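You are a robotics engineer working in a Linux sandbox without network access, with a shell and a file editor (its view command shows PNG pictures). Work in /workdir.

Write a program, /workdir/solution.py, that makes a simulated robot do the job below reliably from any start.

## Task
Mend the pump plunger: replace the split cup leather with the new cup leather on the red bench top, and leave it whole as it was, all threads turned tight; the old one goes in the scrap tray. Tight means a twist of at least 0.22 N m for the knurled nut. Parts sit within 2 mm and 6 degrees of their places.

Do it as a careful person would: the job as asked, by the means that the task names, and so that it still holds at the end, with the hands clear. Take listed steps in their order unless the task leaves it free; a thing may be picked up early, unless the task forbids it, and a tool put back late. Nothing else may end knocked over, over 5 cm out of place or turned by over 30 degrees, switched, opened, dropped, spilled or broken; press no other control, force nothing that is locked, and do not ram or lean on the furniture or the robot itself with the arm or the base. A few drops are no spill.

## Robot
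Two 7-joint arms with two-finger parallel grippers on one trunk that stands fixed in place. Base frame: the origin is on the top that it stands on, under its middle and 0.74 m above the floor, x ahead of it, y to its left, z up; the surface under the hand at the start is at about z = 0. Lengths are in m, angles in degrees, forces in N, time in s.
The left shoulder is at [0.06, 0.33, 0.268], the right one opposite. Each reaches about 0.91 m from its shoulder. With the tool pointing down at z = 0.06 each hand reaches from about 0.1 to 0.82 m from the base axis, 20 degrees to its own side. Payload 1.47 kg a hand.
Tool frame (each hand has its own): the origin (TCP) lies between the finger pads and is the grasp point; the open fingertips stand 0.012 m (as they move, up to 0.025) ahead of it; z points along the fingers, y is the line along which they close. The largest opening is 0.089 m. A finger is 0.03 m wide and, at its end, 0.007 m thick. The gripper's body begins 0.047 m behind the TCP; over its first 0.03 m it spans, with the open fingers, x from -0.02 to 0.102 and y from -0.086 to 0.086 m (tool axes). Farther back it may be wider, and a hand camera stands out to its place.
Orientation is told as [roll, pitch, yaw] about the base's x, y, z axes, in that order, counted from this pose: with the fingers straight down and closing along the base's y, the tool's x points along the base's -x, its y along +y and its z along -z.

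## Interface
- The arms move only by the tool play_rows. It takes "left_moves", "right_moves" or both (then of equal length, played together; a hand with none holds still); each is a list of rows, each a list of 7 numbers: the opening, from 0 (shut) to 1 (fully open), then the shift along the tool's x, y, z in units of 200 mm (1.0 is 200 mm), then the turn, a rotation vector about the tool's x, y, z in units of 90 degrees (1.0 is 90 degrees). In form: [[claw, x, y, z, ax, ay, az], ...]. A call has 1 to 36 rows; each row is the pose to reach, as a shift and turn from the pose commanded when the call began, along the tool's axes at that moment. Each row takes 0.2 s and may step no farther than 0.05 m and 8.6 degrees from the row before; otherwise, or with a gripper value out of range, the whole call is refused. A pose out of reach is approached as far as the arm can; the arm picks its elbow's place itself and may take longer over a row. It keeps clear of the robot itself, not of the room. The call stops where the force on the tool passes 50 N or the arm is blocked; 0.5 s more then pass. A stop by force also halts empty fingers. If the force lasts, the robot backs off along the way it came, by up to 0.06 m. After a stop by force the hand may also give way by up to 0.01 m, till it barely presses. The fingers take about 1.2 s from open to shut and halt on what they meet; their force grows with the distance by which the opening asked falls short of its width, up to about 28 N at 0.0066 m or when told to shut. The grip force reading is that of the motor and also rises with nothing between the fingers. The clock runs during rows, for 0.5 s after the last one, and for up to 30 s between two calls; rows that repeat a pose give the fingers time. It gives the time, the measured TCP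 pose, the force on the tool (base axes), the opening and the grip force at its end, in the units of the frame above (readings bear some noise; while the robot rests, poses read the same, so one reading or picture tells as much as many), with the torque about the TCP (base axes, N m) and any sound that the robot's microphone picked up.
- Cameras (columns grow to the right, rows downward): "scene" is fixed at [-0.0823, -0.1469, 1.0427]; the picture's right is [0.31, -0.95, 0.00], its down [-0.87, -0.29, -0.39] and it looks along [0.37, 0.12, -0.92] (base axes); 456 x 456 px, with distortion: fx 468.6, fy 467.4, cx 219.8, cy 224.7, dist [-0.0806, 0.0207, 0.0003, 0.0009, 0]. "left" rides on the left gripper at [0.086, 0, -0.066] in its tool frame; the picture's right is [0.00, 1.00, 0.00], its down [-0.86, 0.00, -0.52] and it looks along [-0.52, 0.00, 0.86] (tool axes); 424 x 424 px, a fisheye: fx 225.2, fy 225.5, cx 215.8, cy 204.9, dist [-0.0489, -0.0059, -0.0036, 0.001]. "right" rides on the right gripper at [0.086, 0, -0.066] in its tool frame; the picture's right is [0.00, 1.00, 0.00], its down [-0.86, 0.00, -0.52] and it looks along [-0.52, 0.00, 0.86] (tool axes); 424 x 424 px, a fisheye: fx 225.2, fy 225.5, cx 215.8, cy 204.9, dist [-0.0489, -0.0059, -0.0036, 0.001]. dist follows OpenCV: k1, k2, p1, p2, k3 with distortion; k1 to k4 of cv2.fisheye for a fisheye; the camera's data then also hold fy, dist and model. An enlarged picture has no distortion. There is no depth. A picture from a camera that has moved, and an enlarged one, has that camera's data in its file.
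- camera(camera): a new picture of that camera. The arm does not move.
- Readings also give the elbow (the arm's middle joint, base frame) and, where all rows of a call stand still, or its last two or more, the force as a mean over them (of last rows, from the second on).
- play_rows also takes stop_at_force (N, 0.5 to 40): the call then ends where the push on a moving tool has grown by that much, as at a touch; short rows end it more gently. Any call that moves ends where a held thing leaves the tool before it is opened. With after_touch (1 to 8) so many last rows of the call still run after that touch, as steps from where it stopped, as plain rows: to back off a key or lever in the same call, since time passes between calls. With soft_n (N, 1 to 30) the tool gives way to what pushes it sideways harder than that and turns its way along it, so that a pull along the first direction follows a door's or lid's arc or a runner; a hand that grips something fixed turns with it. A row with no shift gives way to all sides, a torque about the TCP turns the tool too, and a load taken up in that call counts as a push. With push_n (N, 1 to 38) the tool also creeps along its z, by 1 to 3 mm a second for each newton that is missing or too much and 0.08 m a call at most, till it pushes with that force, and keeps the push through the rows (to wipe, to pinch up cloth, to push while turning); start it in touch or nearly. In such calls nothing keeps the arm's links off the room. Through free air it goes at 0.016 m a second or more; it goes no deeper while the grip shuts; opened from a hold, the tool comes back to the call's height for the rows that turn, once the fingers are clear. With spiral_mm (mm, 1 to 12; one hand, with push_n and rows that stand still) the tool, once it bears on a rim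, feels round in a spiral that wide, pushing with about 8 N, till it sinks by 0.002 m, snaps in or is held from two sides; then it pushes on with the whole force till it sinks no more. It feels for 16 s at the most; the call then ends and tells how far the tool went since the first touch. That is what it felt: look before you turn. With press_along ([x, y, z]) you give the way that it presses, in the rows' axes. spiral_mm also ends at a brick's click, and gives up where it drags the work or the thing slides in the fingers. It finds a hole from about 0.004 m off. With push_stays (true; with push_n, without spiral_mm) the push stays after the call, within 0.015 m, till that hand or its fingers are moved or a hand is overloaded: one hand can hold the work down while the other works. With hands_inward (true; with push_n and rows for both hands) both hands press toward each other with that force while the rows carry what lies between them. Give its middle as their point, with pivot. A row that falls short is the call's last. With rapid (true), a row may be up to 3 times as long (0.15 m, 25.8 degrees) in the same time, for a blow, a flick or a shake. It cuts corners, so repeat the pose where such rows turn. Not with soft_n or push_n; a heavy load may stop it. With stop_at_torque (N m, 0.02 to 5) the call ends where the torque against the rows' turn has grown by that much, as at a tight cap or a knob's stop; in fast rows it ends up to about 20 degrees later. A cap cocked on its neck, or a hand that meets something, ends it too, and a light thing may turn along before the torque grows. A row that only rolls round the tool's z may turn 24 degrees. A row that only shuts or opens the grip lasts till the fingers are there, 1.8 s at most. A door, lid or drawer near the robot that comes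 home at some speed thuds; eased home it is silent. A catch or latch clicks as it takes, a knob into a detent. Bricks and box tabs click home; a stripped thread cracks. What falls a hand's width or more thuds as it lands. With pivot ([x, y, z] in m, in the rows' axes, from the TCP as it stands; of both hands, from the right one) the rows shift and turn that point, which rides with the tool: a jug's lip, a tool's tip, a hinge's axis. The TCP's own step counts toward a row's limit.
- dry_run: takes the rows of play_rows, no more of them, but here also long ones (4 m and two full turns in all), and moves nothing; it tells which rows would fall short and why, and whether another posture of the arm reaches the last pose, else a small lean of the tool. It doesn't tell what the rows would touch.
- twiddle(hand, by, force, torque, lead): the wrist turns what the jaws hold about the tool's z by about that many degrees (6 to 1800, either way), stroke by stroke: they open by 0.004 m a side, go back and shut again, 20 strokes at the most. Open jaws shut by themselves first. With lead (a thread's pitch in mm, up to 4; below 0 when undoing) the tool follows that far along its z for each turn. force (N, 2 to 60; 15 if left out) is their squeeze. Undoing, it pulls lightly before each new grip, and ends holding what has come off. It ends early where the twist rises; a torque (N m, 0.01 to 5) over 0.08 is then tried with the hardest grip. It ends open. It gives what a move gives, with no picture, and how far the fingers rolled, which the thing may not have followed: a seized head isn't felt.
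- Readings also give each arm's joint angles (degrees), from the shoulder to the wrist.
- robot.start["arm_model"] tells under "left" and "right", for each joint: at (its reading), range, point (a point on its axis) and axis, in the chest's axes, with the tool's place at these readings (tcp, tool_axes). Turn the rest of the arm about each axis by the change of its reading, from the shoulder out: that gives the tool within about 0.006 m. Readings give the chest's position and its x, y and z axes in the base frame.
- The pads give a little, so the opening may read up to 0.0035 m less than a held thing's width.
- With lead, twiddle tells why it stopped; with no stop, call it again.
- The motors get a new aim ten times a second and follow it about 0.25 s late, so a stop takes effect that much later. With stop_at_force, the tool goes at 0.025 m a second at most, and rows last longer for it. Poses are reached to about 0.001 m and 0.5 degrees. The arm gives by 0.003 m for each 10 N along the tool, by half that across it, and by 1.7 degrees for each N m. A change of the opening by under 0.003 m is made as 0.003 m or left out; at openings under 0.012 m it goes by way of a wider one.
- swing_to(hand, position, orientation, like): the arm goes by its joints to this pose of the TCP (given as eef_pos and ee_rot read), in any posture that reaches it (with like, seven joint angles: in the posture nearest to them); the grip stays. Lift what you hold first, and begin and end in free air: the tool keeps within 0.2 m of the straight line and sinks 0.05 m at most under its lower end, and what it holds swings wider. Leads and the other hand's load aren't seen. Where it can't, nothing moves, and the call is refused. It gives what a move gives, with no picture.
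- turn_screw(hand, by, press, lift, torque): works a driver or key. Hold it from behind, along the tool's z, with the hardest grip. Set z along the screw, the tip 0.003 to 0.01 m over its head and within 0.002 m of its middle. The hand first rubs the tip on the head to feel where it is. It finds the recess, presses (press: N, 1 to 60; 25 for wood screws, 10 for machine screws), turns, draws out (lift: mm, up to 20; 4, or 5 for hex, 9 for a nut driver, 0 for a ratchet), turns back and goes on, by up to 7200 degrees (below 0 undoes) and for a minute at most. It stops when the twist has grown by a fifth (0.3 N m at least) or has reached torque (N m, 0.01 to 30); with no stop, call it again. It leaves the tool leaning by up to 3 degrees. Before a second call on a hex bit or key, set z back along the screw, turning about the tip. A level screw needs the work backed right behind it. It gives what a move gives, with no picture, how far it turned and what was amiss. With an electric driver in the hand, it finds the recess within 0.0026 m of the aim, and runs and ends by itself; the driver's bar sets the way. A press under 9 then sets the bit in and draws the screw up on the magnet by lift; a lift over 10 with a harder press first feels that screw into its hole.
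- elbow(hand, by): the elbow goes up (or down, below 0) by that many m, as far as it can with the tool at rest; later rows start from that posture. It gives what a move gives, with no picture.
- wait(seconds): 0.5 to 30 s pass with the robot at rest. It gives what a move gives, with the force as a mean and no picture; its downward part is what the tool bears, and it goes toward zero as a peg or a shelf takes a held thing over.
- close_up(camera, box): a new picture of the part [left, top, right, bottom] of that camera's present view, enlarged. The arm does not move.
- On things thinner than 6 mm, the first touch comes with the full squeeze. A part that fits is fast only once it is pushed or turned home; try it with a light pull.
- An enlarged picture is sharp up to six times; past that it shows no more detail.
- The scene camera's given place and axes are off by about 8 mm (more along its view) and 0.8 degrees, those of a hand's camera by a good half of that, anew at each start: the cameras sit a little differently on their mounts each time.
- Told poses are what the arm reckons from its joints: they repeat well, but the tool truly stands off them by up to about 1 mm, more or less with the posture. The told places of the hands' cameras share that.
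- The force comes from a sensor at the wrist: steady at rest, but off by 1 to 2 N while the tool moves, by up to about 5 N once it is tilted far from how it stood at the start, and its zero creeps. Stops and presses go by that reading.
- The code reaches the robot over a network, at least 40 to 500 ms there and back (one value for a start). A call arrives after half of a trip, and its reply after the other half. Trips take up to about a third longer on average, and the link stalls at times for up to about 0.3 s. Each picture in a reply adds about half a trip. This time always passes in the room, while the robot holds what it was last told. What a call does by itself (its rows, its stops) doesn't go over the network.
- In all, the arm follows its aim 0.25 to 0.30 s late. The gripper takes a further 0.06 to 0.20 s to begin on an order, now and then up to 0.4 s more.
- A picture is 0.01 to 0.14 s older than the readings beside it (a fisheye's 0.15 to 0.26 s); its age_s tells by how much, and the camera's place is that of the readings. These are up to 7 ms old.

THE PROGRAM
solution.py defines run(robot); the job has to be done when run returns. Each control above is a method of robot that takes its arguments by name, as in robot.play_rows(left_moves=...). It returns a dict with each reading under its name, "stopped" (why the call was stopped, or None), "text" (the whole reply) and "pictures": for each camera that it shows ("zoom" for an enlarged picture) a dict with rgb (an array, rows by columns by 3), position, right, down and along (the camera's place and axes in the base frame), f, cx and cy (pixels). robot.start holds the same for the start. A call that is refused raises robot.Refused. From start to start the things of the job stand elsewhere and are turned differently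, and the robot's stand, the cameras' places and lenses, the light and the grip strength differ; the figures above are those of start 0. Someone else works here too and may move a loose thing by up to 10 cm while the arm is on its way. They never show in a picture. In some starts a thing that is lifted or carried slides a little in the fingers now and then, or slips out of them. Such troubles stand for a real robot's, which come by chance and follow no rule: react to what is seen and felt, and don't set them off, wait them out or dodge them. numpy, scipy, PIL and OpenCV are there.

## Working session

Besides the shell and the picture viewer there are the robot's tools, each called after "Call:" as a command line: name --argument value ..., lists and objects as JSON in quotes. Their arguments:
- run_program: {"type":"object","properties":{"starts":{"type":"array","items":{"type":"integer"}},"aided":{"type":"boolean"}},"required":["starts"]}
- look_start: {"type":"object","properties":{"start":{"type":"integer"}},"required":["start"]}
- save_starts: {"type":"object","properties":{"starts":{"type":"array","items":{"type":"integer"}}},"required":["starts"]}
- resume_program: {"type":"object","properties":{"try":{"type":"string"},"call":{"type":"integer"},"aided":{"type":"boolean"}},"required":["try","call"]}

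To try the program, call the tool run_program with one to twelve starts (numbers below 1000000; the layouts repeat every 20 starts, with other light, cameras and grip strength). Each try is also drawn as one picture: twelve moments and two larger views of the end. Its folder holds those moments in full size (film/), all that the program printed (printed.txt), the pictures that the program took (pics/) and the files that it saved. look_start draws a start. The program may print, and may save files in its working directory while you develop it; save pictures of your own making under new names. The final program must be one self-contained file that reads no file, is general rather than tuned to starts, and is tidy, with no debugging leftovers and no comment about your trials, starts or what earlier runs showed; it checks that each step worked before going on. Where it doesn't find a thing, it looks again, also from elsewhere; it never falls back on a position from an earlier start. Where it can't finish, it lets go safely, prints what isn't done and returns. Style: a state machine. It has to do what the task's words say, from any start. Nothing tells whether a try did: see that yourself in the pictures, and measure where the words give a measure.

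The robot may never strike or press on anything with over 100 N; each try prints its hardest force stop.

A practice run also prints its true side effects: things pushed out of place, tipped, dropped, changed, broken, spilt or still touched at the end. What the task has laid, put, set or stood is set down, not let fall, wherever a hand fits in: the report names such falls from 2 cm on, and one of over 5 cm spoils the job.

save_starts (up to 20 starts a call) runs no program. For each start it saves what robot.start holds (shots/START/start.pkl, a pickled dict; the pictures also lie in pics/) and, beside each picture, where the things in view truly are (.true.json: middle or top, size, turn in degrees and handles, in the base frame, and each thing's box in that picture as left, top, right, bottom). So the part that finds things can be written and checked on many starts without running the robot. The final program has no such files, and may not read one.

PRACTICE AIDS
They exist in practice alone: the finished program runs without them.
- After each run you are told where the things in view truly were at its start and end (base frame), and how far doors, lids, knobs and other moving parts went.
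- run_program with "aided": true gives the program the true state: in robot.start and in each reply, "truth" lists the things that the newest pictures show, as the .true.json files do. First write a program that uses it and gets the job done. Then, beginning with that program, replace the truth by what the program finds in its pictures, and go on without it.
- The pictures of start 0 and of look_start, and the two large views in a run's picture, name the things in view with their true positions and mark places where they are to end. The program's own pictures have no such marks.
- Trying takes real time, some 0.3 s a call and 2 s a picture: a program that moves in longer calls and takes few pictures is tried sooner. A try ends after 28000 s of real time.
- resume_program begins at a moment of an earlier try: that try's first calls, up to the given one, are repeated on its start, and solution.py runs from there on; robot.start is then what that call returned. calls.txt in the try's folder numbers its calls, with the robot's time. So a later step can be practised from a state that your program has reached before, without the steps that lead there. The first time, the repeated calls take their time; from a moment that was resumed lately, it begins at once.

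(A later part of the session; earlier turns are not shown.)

```bash
cd /workdir && ls && cat build.sh && wc -l src/*.py devtail.py && cat src/a_vision.py
```

```text
__pycache__
build.sh
col0.py
dev.py
devtail.py
geo.py
mont.py
ortho0.py
pics
prog.py
runs
shots
solution.py
src
start0
surv0.py
surv1.py
t_fit.py
t_survey.py
tmp
#!/bin/bash
cd /workdir; cat src/a_vision.py src/b_arm.py src/c_job.py > prog.py
if [ "$1" = final ]; then cp prog.py solution.py; else cat prog.py devtail.py > solution.py; fi
python -c "import ast;ast.parse(open('solution.py').read())"; python -m pyflakes prog.py 2>/dev/null
  338 src/a_vision.py
  215 src/b_arm.py
  664 src/c_job.py
   49 devtail.py
 1266 total
"""Mends the pump plunger: the split cup leather is exchanged for the new one.

The nut is undone and the parts above the split leather are parked on the bench.
The split leather goes into the scrap tray, the stack is rebuilt round the new
leather and the nut is turned tight. Everything is found with the hand cameras.
Lengths are in m and angles in degrees, unless a name or comment says otherwise.
"""
from dataclasses import dataclass, replace
from enum import Enum, auto
from itertools import product

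import cv2
import numpy as np
from scipy.ndimage import map_coordinates
from scipy.optimize import least_squares
from scipy.spatial import Delaunay
from scipy.spatial.transform import Rotation

MM = 0.001
UP = np.array([0.0, 0.0, 1.0])


# ---------------------------------------------------------------- the things

@dataclass(frozen=True)
class Kind:
    """A round part. Its edges are (radius, height) in mm and the arc that shows from above."""
    name: str
    radius: float
    height: float
    hue: tuple          # log(R/G) and log(G/B) of its top, less those of the bench
    edges: tuple
    bore_foot: float = 0.0      # where its bore begins, over its foot


CUP_EDGES = ((12.4, 16, "all"), (26.2, 15.0, "far"), (27, 0, "near"), (12.4, 13, "back"))
LEATHER = Kind("cup leather", 27 * MM, 16 * MM, (0.18, 0.16), CUP_EDGES, 13 * MM)
SPLIT = Kind("split cup leather", 27 * MM, 16 * MM, (-0.10, -0.22), CUP_EDGES, 13 * MM)
SPACER = Kind("brass spacer", 22.5 * MM, 26 * MM, (0.04, 0.47),
              ((12.4, 26, "all"), (21, 26, "near"), (21.7, 25.3, "far"), (22.5, 0, "near")))
FOLLOWER = Kind("iron follower", 25 * MM, 15 * MM, (-0.25, -0.30),
                ((12.4, 15, "all"), (16.5, 15, "near"), (25, 9, "sides"), (25, 9, "near"), (25, 0, "near")))
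WASHER = Kind("fibre washer", 21.5 * MM, 4 * MM, (0.55, -0.15),
              ((12.4, 4, "all"), (21.5, 4, "far"), (21.5, 0, "near"), (12.4, 0, "back")))
NUT = Kind("knurled nut", 20 * MM, 16 * MM, (0.04, 0.47), ((12.2, 16, "all"), (19, 16, "all")))
ROD = Kind("rod", 11 * MM, 0.130, (0.04, 0.47), ((10.4, 130, "all"),))

# Angles round a part, counted from the side that faces the camera.
ARCS = {"all": np.arange(0, 360, 6), "near": np.arange(-60, 61, 4), "far": np.arange(108, 253, 4),
        "back": np.arange(144, 217, 6), "sides": np.r_[70:131:6, 230:291:6]}

NUT_TOP = 0.137
TRAY_SIZE, TRAY_HEIGHT, TRAY_FLOOR = (0.13, 0.10), 0.028, 0.004
LEAFLET_WIDTH, LEAFLET_DEPTH, LEAFLET_HEIGHT, LEAFLET_LEAN = 0.42, 0.2, 0.27, 0.5


def direction(angle):
    return np.array([np.cos(np.radians(angle)), np.sin(np.radians(angle))])


def bearing(vector):
    return np.degrees(np.arctan2(vector[1], vector[0]))


def wrap(angle):
    return (angle + 180) % 360 - 180


def distance(a, b):
    """Between two places, as seen from above."""
    return float(np.hypot(a[0] - b[0], a[1] - b[1]))


def unit(vectors):
    return vectors / np.linalg.norm(vectors, axis=-1, keepdims=True)


# ---------------------------------------------------------------- pictures

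class View:
    """A picture of a hand camera; mount corrects the camera's place on the tool."""

    def __init__(self, picture, tool_axes, mount):
        self.picture, self.tool_axes = picture, tool_axes
        self.remount(mount)

    def remount(self, mount):
        told, tool = self.picture, self.tool_axes
        turn = tool @ Rotation.from_rotvec(mount[3:], degrees=True).as_matrix() @ tool.T
        self.position = told["position"] + tool @ mount[:3] * MM
        self.axes = np.array([told["right"], told["down"], told["along"]]) @ turn.T

    def project(self, points):
        lens = self.picture
        x, y, z = np.moveaxis((points - self.position) @ self.axes.T, -1, 0)
        if lens.get("model") == "fisheye":
            off_axis = np.hypot(x, y) + 1e-9
            angle = np.minimum(np.arctan2(off_axis, z), 1.3)
            scale = angle * np.polyval([*lens["dist"][::-1], 1], angle ** 2) / off_axis
        else:
            scale = 1 / np.maximum(z, 1e-3)
        return np.stack([lens["cx"] + lens["f"] * x * scale,
                         lens["cy"] + lens.get("fy", lens["f"]) * y * scale], -1)

    def colours(self, points):
        """The logarithm of the colour at these places; NaN where the picture has none."""
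        image = cv2.GaussianBlur(self.picture["rgb"].astype(np.float32), (0, 0), 0.6)
        image[image.max(-1) < 8] = np.nan
        pixels = self.project(points).astype(np.float32)
        return np.log(4 + cv2.remap(image, pixels, None, cv2.INTER_LINEAR, borderValue=(np.nan,) * 3))

    def hues(self, points):
        """log(R/G) and log(G/B) at these places, less those of the bench; 0 where unseen."""
        bench = -np.diff(self.colours(Plan((0.25, 0), (0.17, 0.4), 8 * MM).points(0)))
        return np.nan_to_num(-np.diff(self.colours(points)) - np.nanmedian(bench, axis=(0, 1)))


class Plan:
    """A grid over the bench: rows run along x, columns along y."""

    def __init__(self, centre, half_size, cell):
        self.cell = cell
        self.xy = np.stack(np.meshgrid(*[np.arange(c - h, c + h, cell) for c, h in zip(centre, half_size)],
                                       indexing="ij"), -1)

    def points(self, height):
        return np.dstack([self.xy, np.full(self.xy.shape[:2], height)])

    def offsets(self, reach):
        """The x and y of each cell of a filter kernel."""
        steps = np.arange(-int(reach / self.cell), int(reach / self.cell) + 1) * self.cell
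        return np.meshgrid(steps, steps, indexing="ij")

    def peak(self, scores):
        index = np.unravel_index(np.argmax(scores), scores.shape)
        return float(scores[index]), self.xy[index]


def mean_over(values, region):
    """For each cell, the mean of the values under a kernel-shaped region round it."""
    return cv2.filter2D(np.float32(values), -1, np.float32(region / region.sum()), borderType=cv2.BORDER_CONSTANT)


def edge_field(image, blur):
    """For each pixel the doubled direction of its edge, as a complex number of size up to 1."""
    down, right = np.gradient(cv2.GaussianBlur(np.float32(image), (0, 0), blur), axis=(0, 1))
    energy = (right ** 2 + down ** 2).sum(-1)
    return ((right + 1j * down) ** 2).sum(-1) / (energy + 5 * np.median(energy[energy > 0]))


# ---------------------------------------------------------------- finding things in wide pictures

def ring_scores(view, plan, kind, foot):
    """How much each cell looks like the middle of such a part, by its colour and its round edges."""
    points = plan.points(foot + kind.height)
    x, y = plan.offsets(kind.radius + 16 * MM)
    radius = np.hypot(x, y)
    hue = np.array(kind.hue)
    hues = view.hues(points)
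    along = hues @ hue / (hue @ hue)
    across = np.linalg.norm(hues - along[..., None] * hue, axis=-1) / np.linalg.norm(hue)
    alike = np.clip(1.5 * along, 0, 1) * np.clip(1.5 - 2 * across / np.maximum(along, 0.3), 0, 1)
    face = mean_over(alike, (radius > 13 * MM) & (radius < kind.radius - 2 * MM))
    around = mean_over(alike, (radius > kind.radius + 6 * MM) & (radius < kind.radius + 16 * MM))
    field = edge_field(np.nan_to_num(view.colours(points)), 0.8)
    outward = np.exp(2j * np.arctan2(x, y))
    rims = sum(np.exp(-0.5 * ((radius - rim) / plan.cell) ** 2) for rim in (12 * MM, kind.radius - MM))
    kernel = outward * rims / rims.sum()
    roundness = sum(cv2.filter2D(np.float32(part(field)), -1, np.float32(part(kernel)))
                    for part in (np.real, np.imag))
    return np.clip(face - 0.6 * around, 0, 1) * np.clip(roundness, 0, 1)


def best_rectangle(plan, values, size, yaws, open_back=False):
    """The rectangle that best covers the high values and nothing more: score, middle and yaw."""
    margin = 0.025
    x, y = plan.offsets(np.hypot(*size) / 2 + 1.5 * margin)
    found = []
    for yaw in yaws:
        cos, sin = direction(yaw)
        u, v = x * cos + y * sin, y * cos - x * sin
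        outside = np.maximum(abs(u) - size[0] / 2, abs(v) - size[1] / 2)
        border = (outside > 0) & (outside < margin) & ((u < 0) | (not open_back))
        found.append((*plan.peak(mean_over(values, outside <= 0) - mean_over(values, border)), yaw))
    return max(found, key=lambda rectangle: rectangle[0])


def find_plunger(views):
    plan = Plan((0.3, 0), (0.27, 0.45), 1.5 * MM)
    blurred = [cv2.dilate(ring_scores(view, plan, NUT, NUT_TOP - NUT.height), np.ones((5, 5))) for view in views]
    score, place = plan.peak(cv2.GaussianBlur(np.mean(np.sqrt(blurred), axis=0), (0, 0), 2))
    return place if score > 0.25 else None


def find_tray(views, near=(0.3, 0), within=(0.35, 0.6)):
    """The tray's middle and the bearing of its long side."""
    plan = Plan(near, within, 3 * MM)
    hues = [view.hues(plan.points(0.7 * TRAY_HEIGHT)) for view in views]
    red = np.mean([np.clip((hue[..., 0] - 0.5 * hue[..., 1] - 0.1) / 0.15, 0, 1) for hue in hues], axis=0)
    score, place, yaw = best_rectangle(plan, red, TRAY_SIZE, range(0, 180, 3))
    return (place, yaw) if score > 0.6 else None


def find_leaflet(views, back):
    """The middle of the leaflet's foot and the bearing, roughly that of back, in which it leans."""
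    plan, strip = Plan((0.47, 0), (0.31, 0.65), 5 * MM), 0.04
    paper = np.min([np.clip(-view.hues(plan.points(0))[..., 0] / 0.06 - 0.3, 0, 1) for view in views], axis=0)
    paper = cv2.morphologyEx(np.float32(paper), cv2.MORPH_CLOSE, np.ones((21, 21)))
    score, place, yaw = best_rectangle(plan, paper, (strip, LEAFLET_WIDTH), back + np.arange(-40, 41, 2), True)
    return (place - direction(yaw) * strip / 2, yaw) if score > 0.3 else None


def loose_candidates(view, kind, allowed, count=3):
    """The likeliest places of such a part on the bench, where allowed(points) holds."""
    plan = Plan((0.27, 0), (0.4, 0.62), 2 * MM)
    scores = ring_scores(view, plan, kind, 0) * allowed(plan.points(kind.height))
    places = []
    for _ in range(count):
        score, place = plan.peak(scores)
        if score > 0.05:
            places.append(place)
        scores[np.linalg.norm(plan.xy - place, axis=-1) < 0.03] = 0
    return places


# ---------------------------------------------------------------- measuring parts in close-ups
# A part's pose is five numbers: its foot's middle in mm and the lean of its axis toward x and y.

def axis_of(pose):
    return unit(np.concatenate([np.tan(np.radians(pose[..., 3:])), np.ones_like(pose[..., :1])], -1))


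def outline(view, edges, pose):
    """The pixels of a part's edges and their normals, for one pose or an array of poses."""
    radius, height, angle = np.concatenate(
        [np.broadcast_arrays(r * MM, h * MM, np.radians(ARCS[arc])) for r, h, arc in edges], axis=1)[..., None]
    foot, axis = pose[..., None, :3] * MM, axis_of(pose)[..., None, :]
    side = unit(np.cross(axis, view.position - foot))
    front = np.cross(side, axis)
    points = foot + height * axis + radius * (np.cos(angle) * front + np.sin(angle) * side)
    pixels = view.project(points)
    tangents = unit(view.project(points + 1e-4 * (np.cos(angle) * side - np.sin(angle) * front)) - pixels)
    return pixels, tangents[..., ::-1] * (1, -1)


def edge_match(view, edges, poses, blur):
    """How well the picture's edges follow the outline, from 0 to 1, for each pose."""
    field = np.pad(edge_field(np.sqrt(view.picture["rgb"], dtype=np.float32), blur), 1)
    pixels, normals = outline(view, edges, poses)
    columns, rows = np.moveaxis(np.clip(np.rint(pixels).astype(int) + 1, 0, len(field) - 1), -1, 0)
    return (field[rows, columns] * (normals[..., 0] - 1j * normals[..., 1]) ** 2).real.mean(-1)


def nearest_edges(view, edges, pose, reach):
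    """For each pixel of the outline: the strongest edge across it, its normal and its weight."""
    image = cv2.GaussianBlur(np.sqrt(view.picture["rgb"], dtype=np.float32), (0, 0), 1.0)
    pixels, normals = outline(view, edges, pose)
    steps = np.arange(-reach - 1, reach + 1.01, 0.2)
    lines = (pixels[:, None, None] + steps[:, None, None] * normals[:, None, None]
             + np.arange(-3, 4, 1.5)[:, None] * (normals[:, ::-1] * (1, -1))[:, None, None])
    profile = np.stack([map_coordinates(image[..., k], [lines[..., 1], lines[..., 0]], order=1, mode="nearest")
                        for k in range(3)], -1).mean(2)
    strength = np.linalg.norm(profile[:, 6:] - profile[:, :-6], axis=-1)
    steps = steps[3:-3]
    peaks = (strength >= np.roll(strength, 1, 1)) & (strength >= np.roll(strength, -1, 1))
    peaks[:, [0, -1]] = False
    rating = peaks * np.sqrt(strength) * np.exp(-0.5 * (steps / reach) ** 2)
    best = rating.argmax(1)
    inside = ((pixels > 4) & (pixels < len(image) - 4)).all(1)
    weight = inside * np.clip(rating.max(1) / 0.6, 0, 1)
    return pixels + steps[best, None] * normals, normals, weight


def edge_errors(view, edges, pose, seen):
    pixels, normals, weight = seen
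    return weight * ((outline(view, edges, pose)[0] - pixels) * normals).sum(1)


def fit_part(view, edges, expected, spread, candidates):
    """Takes the best of the candidate poses and refines it. Gives the pose and how well it matches."""
    pose = candidates[np.argmax(edge_match(view, edges, candidates, 2.0))]
    for reach in (5, 3, 2):
        seen = nearest_edges(view, edges, pose, reach)
        pose = least_squares(
            lambda p: np.r_[soften(edge_errors(view, edges, p, seen), reach / 4), (p - expected) / spread],
            pose, max_nfev=12).x
    return pose, float(edge_match(view, edges, pose, 1.2))


def soften(errors, scale):
    """Errors reshaped so that their squares count for little far beyond the scale."""
    return np.sign(errors) * scale * np.sqrt(np.log1p((errors / scale) ** 2))


def poses_round(pose, *axes):
    """All poses that differ from this one by a step of each (change, steps)."""
    return np.array([pose + sum(step * np.asarray(change) for step, (change, _) in zip(steps, axes))
                     for steps in product(*[steps for _, steps in axes])])


def fit_standing(view, kind, foot, within, depth=0):
    """Measures an upright part, known to so many mm sideways and along the line of sight."""
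    expected = np.r_[np.asarray(foot) / MM, 0, 0]
    sight = unit(foot + kind.height * UP - view.position)
    steps = np.arange(-within, within + 0.1)
    candidates = poses_round(expected, ((1, 0, 0, 0, 0), steps), ((0, 1, 0, 0, 0), steps),
                             ((*sight, 0, 0), np.linspace(-depth, depth, 5 if depth else 1)))
    return fit_part(view, kind.edges, expected, np.array([30, 30, 0.2 + depth, 0.2, 0.2]), candidates)


def fit_held(view, kind, foot):
    """Measures the part in the fingers, which may have slid or turned between them."""
    expected = np.r_[foot / MM, 0, 0]
    outward, closing, _ = view.tool_axes.T
    candidates = poses_round(expected, ((*outward, 0, 0), range(-8, 9)), ((*closing, 0, 0), (-1, 0, 1)),
                             ((0, 0, 1, 0, 0), range(-10, 5)), ((0, 0, 0, *outward[:2]), range(-12, 13, 4)))
    return fit_part(view, kind.edges, expected, np.array([5, 5, 2, 2, 2]), candidates)


def calibrate(views, poses):
    """From close-ups of the nut: the camera's mount, the nut's pose and the typical error in pixels."""
    spread = np.array([4, 4, 4, 0.5, 0.5, 0.5])
    unknowns = np.r_[np.zeros(6), np.mean(poses, axis=0)[:2]]

    def nut_pose(values):
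        return np.r_[values[6:], (NUT_TOP - NUT.height) / MM, 0, 0]

    def errors(values):
        for view in views:
            view.remount(values[:6])
        return np.concatenate([edge_errors(view, NUT.edges, nut_pose(values), found)
                               for view, found in zip(views, seen)])

    for scale in (30, 3, 1, 0.6):
        seen = [nearest_edges(view, NUT.edges, pose, 2) for view, pose in zip(views, poses)]
        unknowns = least_squares(lambda values: np.r_[0.3 * soften(errors(values), scale), values[:6] / spread],
                                 unknowns, max_nfev=15).x
    return unknowns[:6], nut_pose(unknowns), float(np.median(abs(errors(unknowns))))
```

```bash
cd /workdir && cat src/b_arm.py && cat devtail.py
```

```text
# ---------------------------------------------------------------- the hand and the room it needs

FULL_OPENING = 0.0887


def tool_axes(roll_pitch_yaw):
    return Rotation.from_euler("xyz", roll_pitch_yaw, degrees=True).as_matrix() @ np.diag([-1.0, 1.0, -1.0])


def fingertip(opening):
    """How far the fingertips stand ahead of the TCP; they swing forward as they shut."""
    return np.sqrt(0.055 ** 2 - (0.0355 - (FULL_OPENING - opening) / 2) ** 2) - 0.030


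@dataclass(frozen=True)
class Pose:
    """A pose of the TCP. The yaw is not wrapped, and the lean is about the closing line."""
    place: np.ndarray
    yaw: float
    lean: float = 0.0

    @property
    def axes(self):
        return tool_axes((0, self.lean, self.yaw))

    def at_height(self, height):
        return replace(self, place=np.r_[self.place[:2], height])

    def raised(self, rise, turn=0.0):
        return replace(self, place=self.place + rise * UP, yaw=self.yaw + turn)

    def toward(self, goal, share):
        return Pose(self.place + share * (goal.place - self.place), self.yaw + share * (goal.yaw - self.yaw),
                    self.lean + share * (goal.lean - self.lean))

    def path_to(self, goal, step, turn):
        count = int(np.ceil(max(np.linalg.norm(goal.place - self.place) / step, 1e-6,
                                np.hypot(goal.yaw - self.yaw, goal.lean - self.lean) / turn)))
        return [self.toward(goal, k / count) for k in range(1, count + 1)]


def hand_shape(opening):
    """Points on the fingers, the body, the camera and the wrist, in the tool frame."""
    fingers = [(x, side * (opening / 2 + outward), z)
               for z, thickness in ((fingertip(opening), 0.007), (0, 0.012), (-0.02, 0.022), (-0.04, 0.04))
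               for x, side, outward in product((-0.015, 0, 0.015), (-1, 1), (0, thickness))]
    body = product((-0.02, 0, 0.02), np.linspace(-0.086, 0.086, 9), (-0.047,))
    camera = product(np.linspace(0.04, 0.104, 4), np.linspace(-0.045, 0.045, 5), (-0.047, -0.1))
    wrist = [(*0.046 * direction(angle), z) for angle in range(0, 360, 30) for z in (-0.077, -0.15, -0.23)]
    return np.array([*fingers, *body, *camera, *wrist])


@dataclass(frozen=True)
class Solid:
    """An upright block on a rounded rectangle. Its front may lean back by so much for each m of height."""
    middle: np.ndarray
    height: float
    radius: float = 0.0
    size: tuple = (0.0, 0.0)
    yaw: float = 0.0
    lean: float = 0.0

    def gap(self, points):
        cos, sin = direction(self.yaw)
        x, y, z = np.moveaxis(points - np.r_[self.middle[:2], 0], -1, 0)
        u, v = x * cos + y * sin, y * cos - x * sin
        along = np.maximum(u - self.size[0] / 2, (self.lean * z - u - self.size[0] / 2) / np.hypot(1, self.lean))
        across = abs(v) - self.size[1] / 2
        flat = np.hypot(np.maximum(along, 0), np.maximum(across, 0)) + np.minimum(np.maximum(along, across), 0)
        return np.maximum(flat - self.radius, z - self.height)


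def clearance(solids, points):
    return np.min([solid.gap(points) for solid in solids], axis=0)


# ---------------------------------------------------------------- an arm

class Dropped(Exception):
    """What the hand held has left it."""


class Blocked(Exception):
    """The arm met something, or has no way to its goal."""


class Stuck(Exception):
    """The job cannot be finished."""


class Arm:
    """Moves one arm between poses and keeps track of the pose that it was last told."""

    def __init__(self, robot, hand):
        self.robot, self.hand = robot, hand
        self.side = 1 if hand == "left" else -1
        self.reply = robot.start
        self.shoulder = np.array(robot.start["arm_model"][hand]["point"][0][:2])
        self.opening, self.holding = FULL_OPENING, False
        self.mount = np.zeros(6)
        self.pose = Pose(self.place(), self.yaw_at(self.place(), 0))
        self.take_measured_pose()
        self.first_view = View(robot.start["pictures"][hand], self.axes(), self.mount), self.place()

    def read(self, name):
        return np.array(self.reply[f"{self.hand}_{name}"])

    def place(self):
        return self.read("eef_pos")

    def axes(self):
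        return tool_axes(self.read("ee_rot"))

    def reach_to(self, place):
        return distance(place, self.shoulder)

    def yaw_at(self, place, twist):
        """The yaw at this place with the wrist so far from its middle, where the camera points outward."""
        return bearing(place[:2] - self.shoulder) + 180 + twist

    def twist_of(self, pose):
        return pose.yaw - self.yaw_at(pose.place, 0)

    def take_pose(self, pose):
        self.pose, self.told_axes = pose, pose.axes

    def take_measured_pose(self):
        _, lean, yaw = self.read("ee_rot")
        middle = self.yaw_at(self.place(), 0)
        self.pose, self.told_axes = Pose(self.place(), middle + wrap(yaw - middle), lean), self.axes()

    def rows(self, path):
        rows = [[self.opening / FULL_OPENING, *(pose.place - self.pose.place) @ self.told_axes / 0.2,
                 *Rotation.from_matrix(self.told_axes.T @ pose.axes).as_rotvec(degrees=True) / 90] for pose in path]
        return {f"{self.hand}_moves": np.array(rows).tolist()}

    def go(self, goal, step=0.03, turn=8.3, rest=0, **guards):
        """Moves straight to the goal and rests there for some rows. False if a guard ended the move."""
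        path = self.pose.path_to(goal, step, turn) + [goal] * rest
        for first in range(0, len(path), 36):
            part = path[first:first + 36]
            self.reply = self.robot.play_rows(**self.rows(part), **guards)
            guarded = "as far along" in (self.reply["stopped"] or "")
            hindered = not guarded and (self.reply["stopped"] or "out of reach" in self.reply["text"])
            if hindered:
                self.take_measured_pose()
            else:
                self.take_pose(self.reached_toward(part[-1]) if guarded else part[-1])
            self.check_load()
            if hindered:
                raise Blocked(self.reply["stopped"] or "a pose is out of reach")
            if guarded:
                return False
        return True

    def reached_toward(self, goal):
        """The pose on the way to the goal that lies nearest to the measured one."""
        turn, shift = goal.yaw - self.pose.yaw, goal.place - self.pose.place
        if abs(turn) > 1:
            share = (wrap(self.read("ee_rot")[2] - self.pose.yaw - turn / 2) + turn / 2) / turn
        else:
            share = (self.place() - self.pose.place) @ shift / max(shift @ shift, 1e-12)
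        return self.pose.toward(goal, share)

    def check_load(self):
        if self.holding and ("left the tool" in self.reply["text"] or self.read("finger_gap") < 0.02):
            self.holding = False
            raise Dropped

    def can_follow(self, poses):
        path = [pose for a, b in zip([self.pose, *poses], poses) for pose in a.path_to(b, 0.1, 45)]
        return "fall short" not in self.robot.dry_run(**self.rows(path))["text"]

    def swing(self, goal):
        """Goes by the joints, ending with the elbow up."""
        joints = [-self.side * bearing(goal.place[:2] - self.shoulder), -30, 0, 125, 0, 85,
                  self.side * self.twist_of(goal)]
        self.reply = self.robot.swing_to(hand=self.hand, position=goal.place.tolist(), like=np.array(joints).tolist(),
                                         orientation=[0.0, float(goal.lean), float(wrap(goal.yaw))])
        if self.reply["stopped"]:
            self.take_measured_pose()
            raise Blocked(self.reply["stopped"])
        self.take_pose(goal)

    def keep_elbow_up(self):
        if abs(self.read("joint angles")[2]) > 30:
            self.reply = self.robot.elbow(hand=self.hand, by=0.3)
            self.take_measured_pose()
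            self.check_load()

    def open(self, opening):
        self.opening, self.holding = min(opening, FULL_OPENING), False
        self.reply = self.robot.play_rows(**{f"{self.hand}_moves": [[self.opening / FULL_OPENING, 0, 0, 0, 0, 0, 0]]})

    def shut_on(self, width):
        """Shuts the fingers; true if they now hold something of this width."""
        self.open(0.0)
        self.holding = bool(-5 * MM < self.read("finger_gap") - width < 3 * MM)
        return self.holding

    def picture(self):
        return View(self.robot.camera(camera=self.hand)["pictures"][self.hand], self.axes(), self.mount)

    def close_up(self, places, radius):
        """An enlarged picture that shows so much round each of the places."""
        first, first_place = self.first_view
        corners = np.array([place + radius * np.r_[direction(angle), 0]
                            for place in places for angle in range(0, 360, 45)])
        pixels = first.project(first_place + (corners - self.place()) @ self.axes() @ first.tool_axes.T)
        half = int(np.clip(np.ptp(pixels, axis=0).max() / 2 + 4, 36, 150))
        middle = np.clip((pixels.min(0) + pixels.max(0)) / 2, half, len(first.picture["rgb"]) - 1 - half).astype(int)
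        reply = self.robot.close_up(camera=self.hand, box=np.r_[middle - half, middle + half].tolist())
        return View(reply["pictures"]["zoom"], self.axes(), self.mount)


# ======== development logging ========
import pickle as _pk, traceback as _tb, time as _tm
_LOG=[]; _F=[None]
def _w(*a): print(*a,file=_F[0],flush=True)
class _Proxy:
    def __init__(s,r): s.r=r; s.start=r.start; s.Refused=r.Refused; s.truth=r.start.get('truth'); s.n=0
    def __getattr__(s,name):
        def f(**kw):
            s.n+=1
            try: r=getattr(s.r,name)(**kw)
            except s.Refused as e: _w(s.n,name,'REFUSED',e); _LOG.append((name,kw,{'refused':str(e)})); raise
            _LOG.append((name,kw,r))
            h=kw.get('hand') or kw.get('camera') or ('left' if 'left_moves' in kw else 'right')
            if r.get('truth'): s.truth=r['truth']
            if name=='dry_run': _w('  ',s.n,'dry',r['text'][:150].replace('\n',' ')); return r
            if 'time' not in r: _w('  ',s.n,name,kw); return r
            x=[l[:110] for l in r['text'].split('\n') if 'heard' in l or 'out of reach' in l]
            m=_M[0]; T=''
            if m is not None and m.part is not None and r.get('truth'):
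                c=[t for t in r['truth'] if t['name']==m.part.kind.name]
                if c: t=min(c,key=lambda t:np.linalg.norm(np.array(t['centre'])-r[h+'_eef_pos'])); T=f"T{t['centre']} y{t['yaw']:.0f} t{t['tilt']}"
            g={k:v for k,v in kw.items() if k.startswith('stop')}
            _w(f"  {s.n} [{r['time']}] {name[:5]} {h[0]} p{r[h+'_eef_pos']} r{r[h+'_ee_rot']} F{r[h+'_ft_force']} Mz{r[h+'_moment'][2]} g{r[h+'_finger_gap']} j{[round(j) for j in r[h+'_joint angles']]} {T} {list(g.values()) or ''} {(r['stopped'] or '')[15:85]} {x or ''}")
            return r
        return f
_M=[None]; _FITS=[]
def _wrap(name):
    f=globals()[name]
    def g(view,kind,foot,*a,**k):
        out=f(view,kind,foot,*a,**k); _w('    FIT',name,kind.name,np.round(out[0],2).tolist(),'exp',np.round(np.asarray(foot)*1e3,1).tolist(),'match',round(out[1],2))
        _FITS.append((_M[0].robot.n,name,kind.name,out[0],out[1],view.position.copy(),view.axes.copy(),view.tool_axes)); return out
    globals()[name]=g
for _n in [n for n in list(globals()) if n.startswith('fit_') and n!='fit_part']: _wrap(_n)
_cal=calibrate
def calibrate(v,p):
    o=_cal(v,p); _w('    CAL',np.round(o[0],2),np.round(o[1],2),round(o[2],2)); return o
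_step=Mender.step
def _st(self,state):
    _w(state.name,self.part.kind.name if self.part else ''); return _step(self,state)
Mender.step=_st
def run(robot):
    _F[0]=open('log.txt','w'); p=_Proxy(robot); t0=_tm.time()
    try:
        m=Mender(p); _M[0]=m; m.run()
    except Exception: print(_tb.format_exc()[-900:]); _w(_tb.format_exc())
    _w('END real',round(_tm.time()-t0))
    _pk.dump((robot.start,_LOG,_FITS),open('log.pkl','wb'))
```

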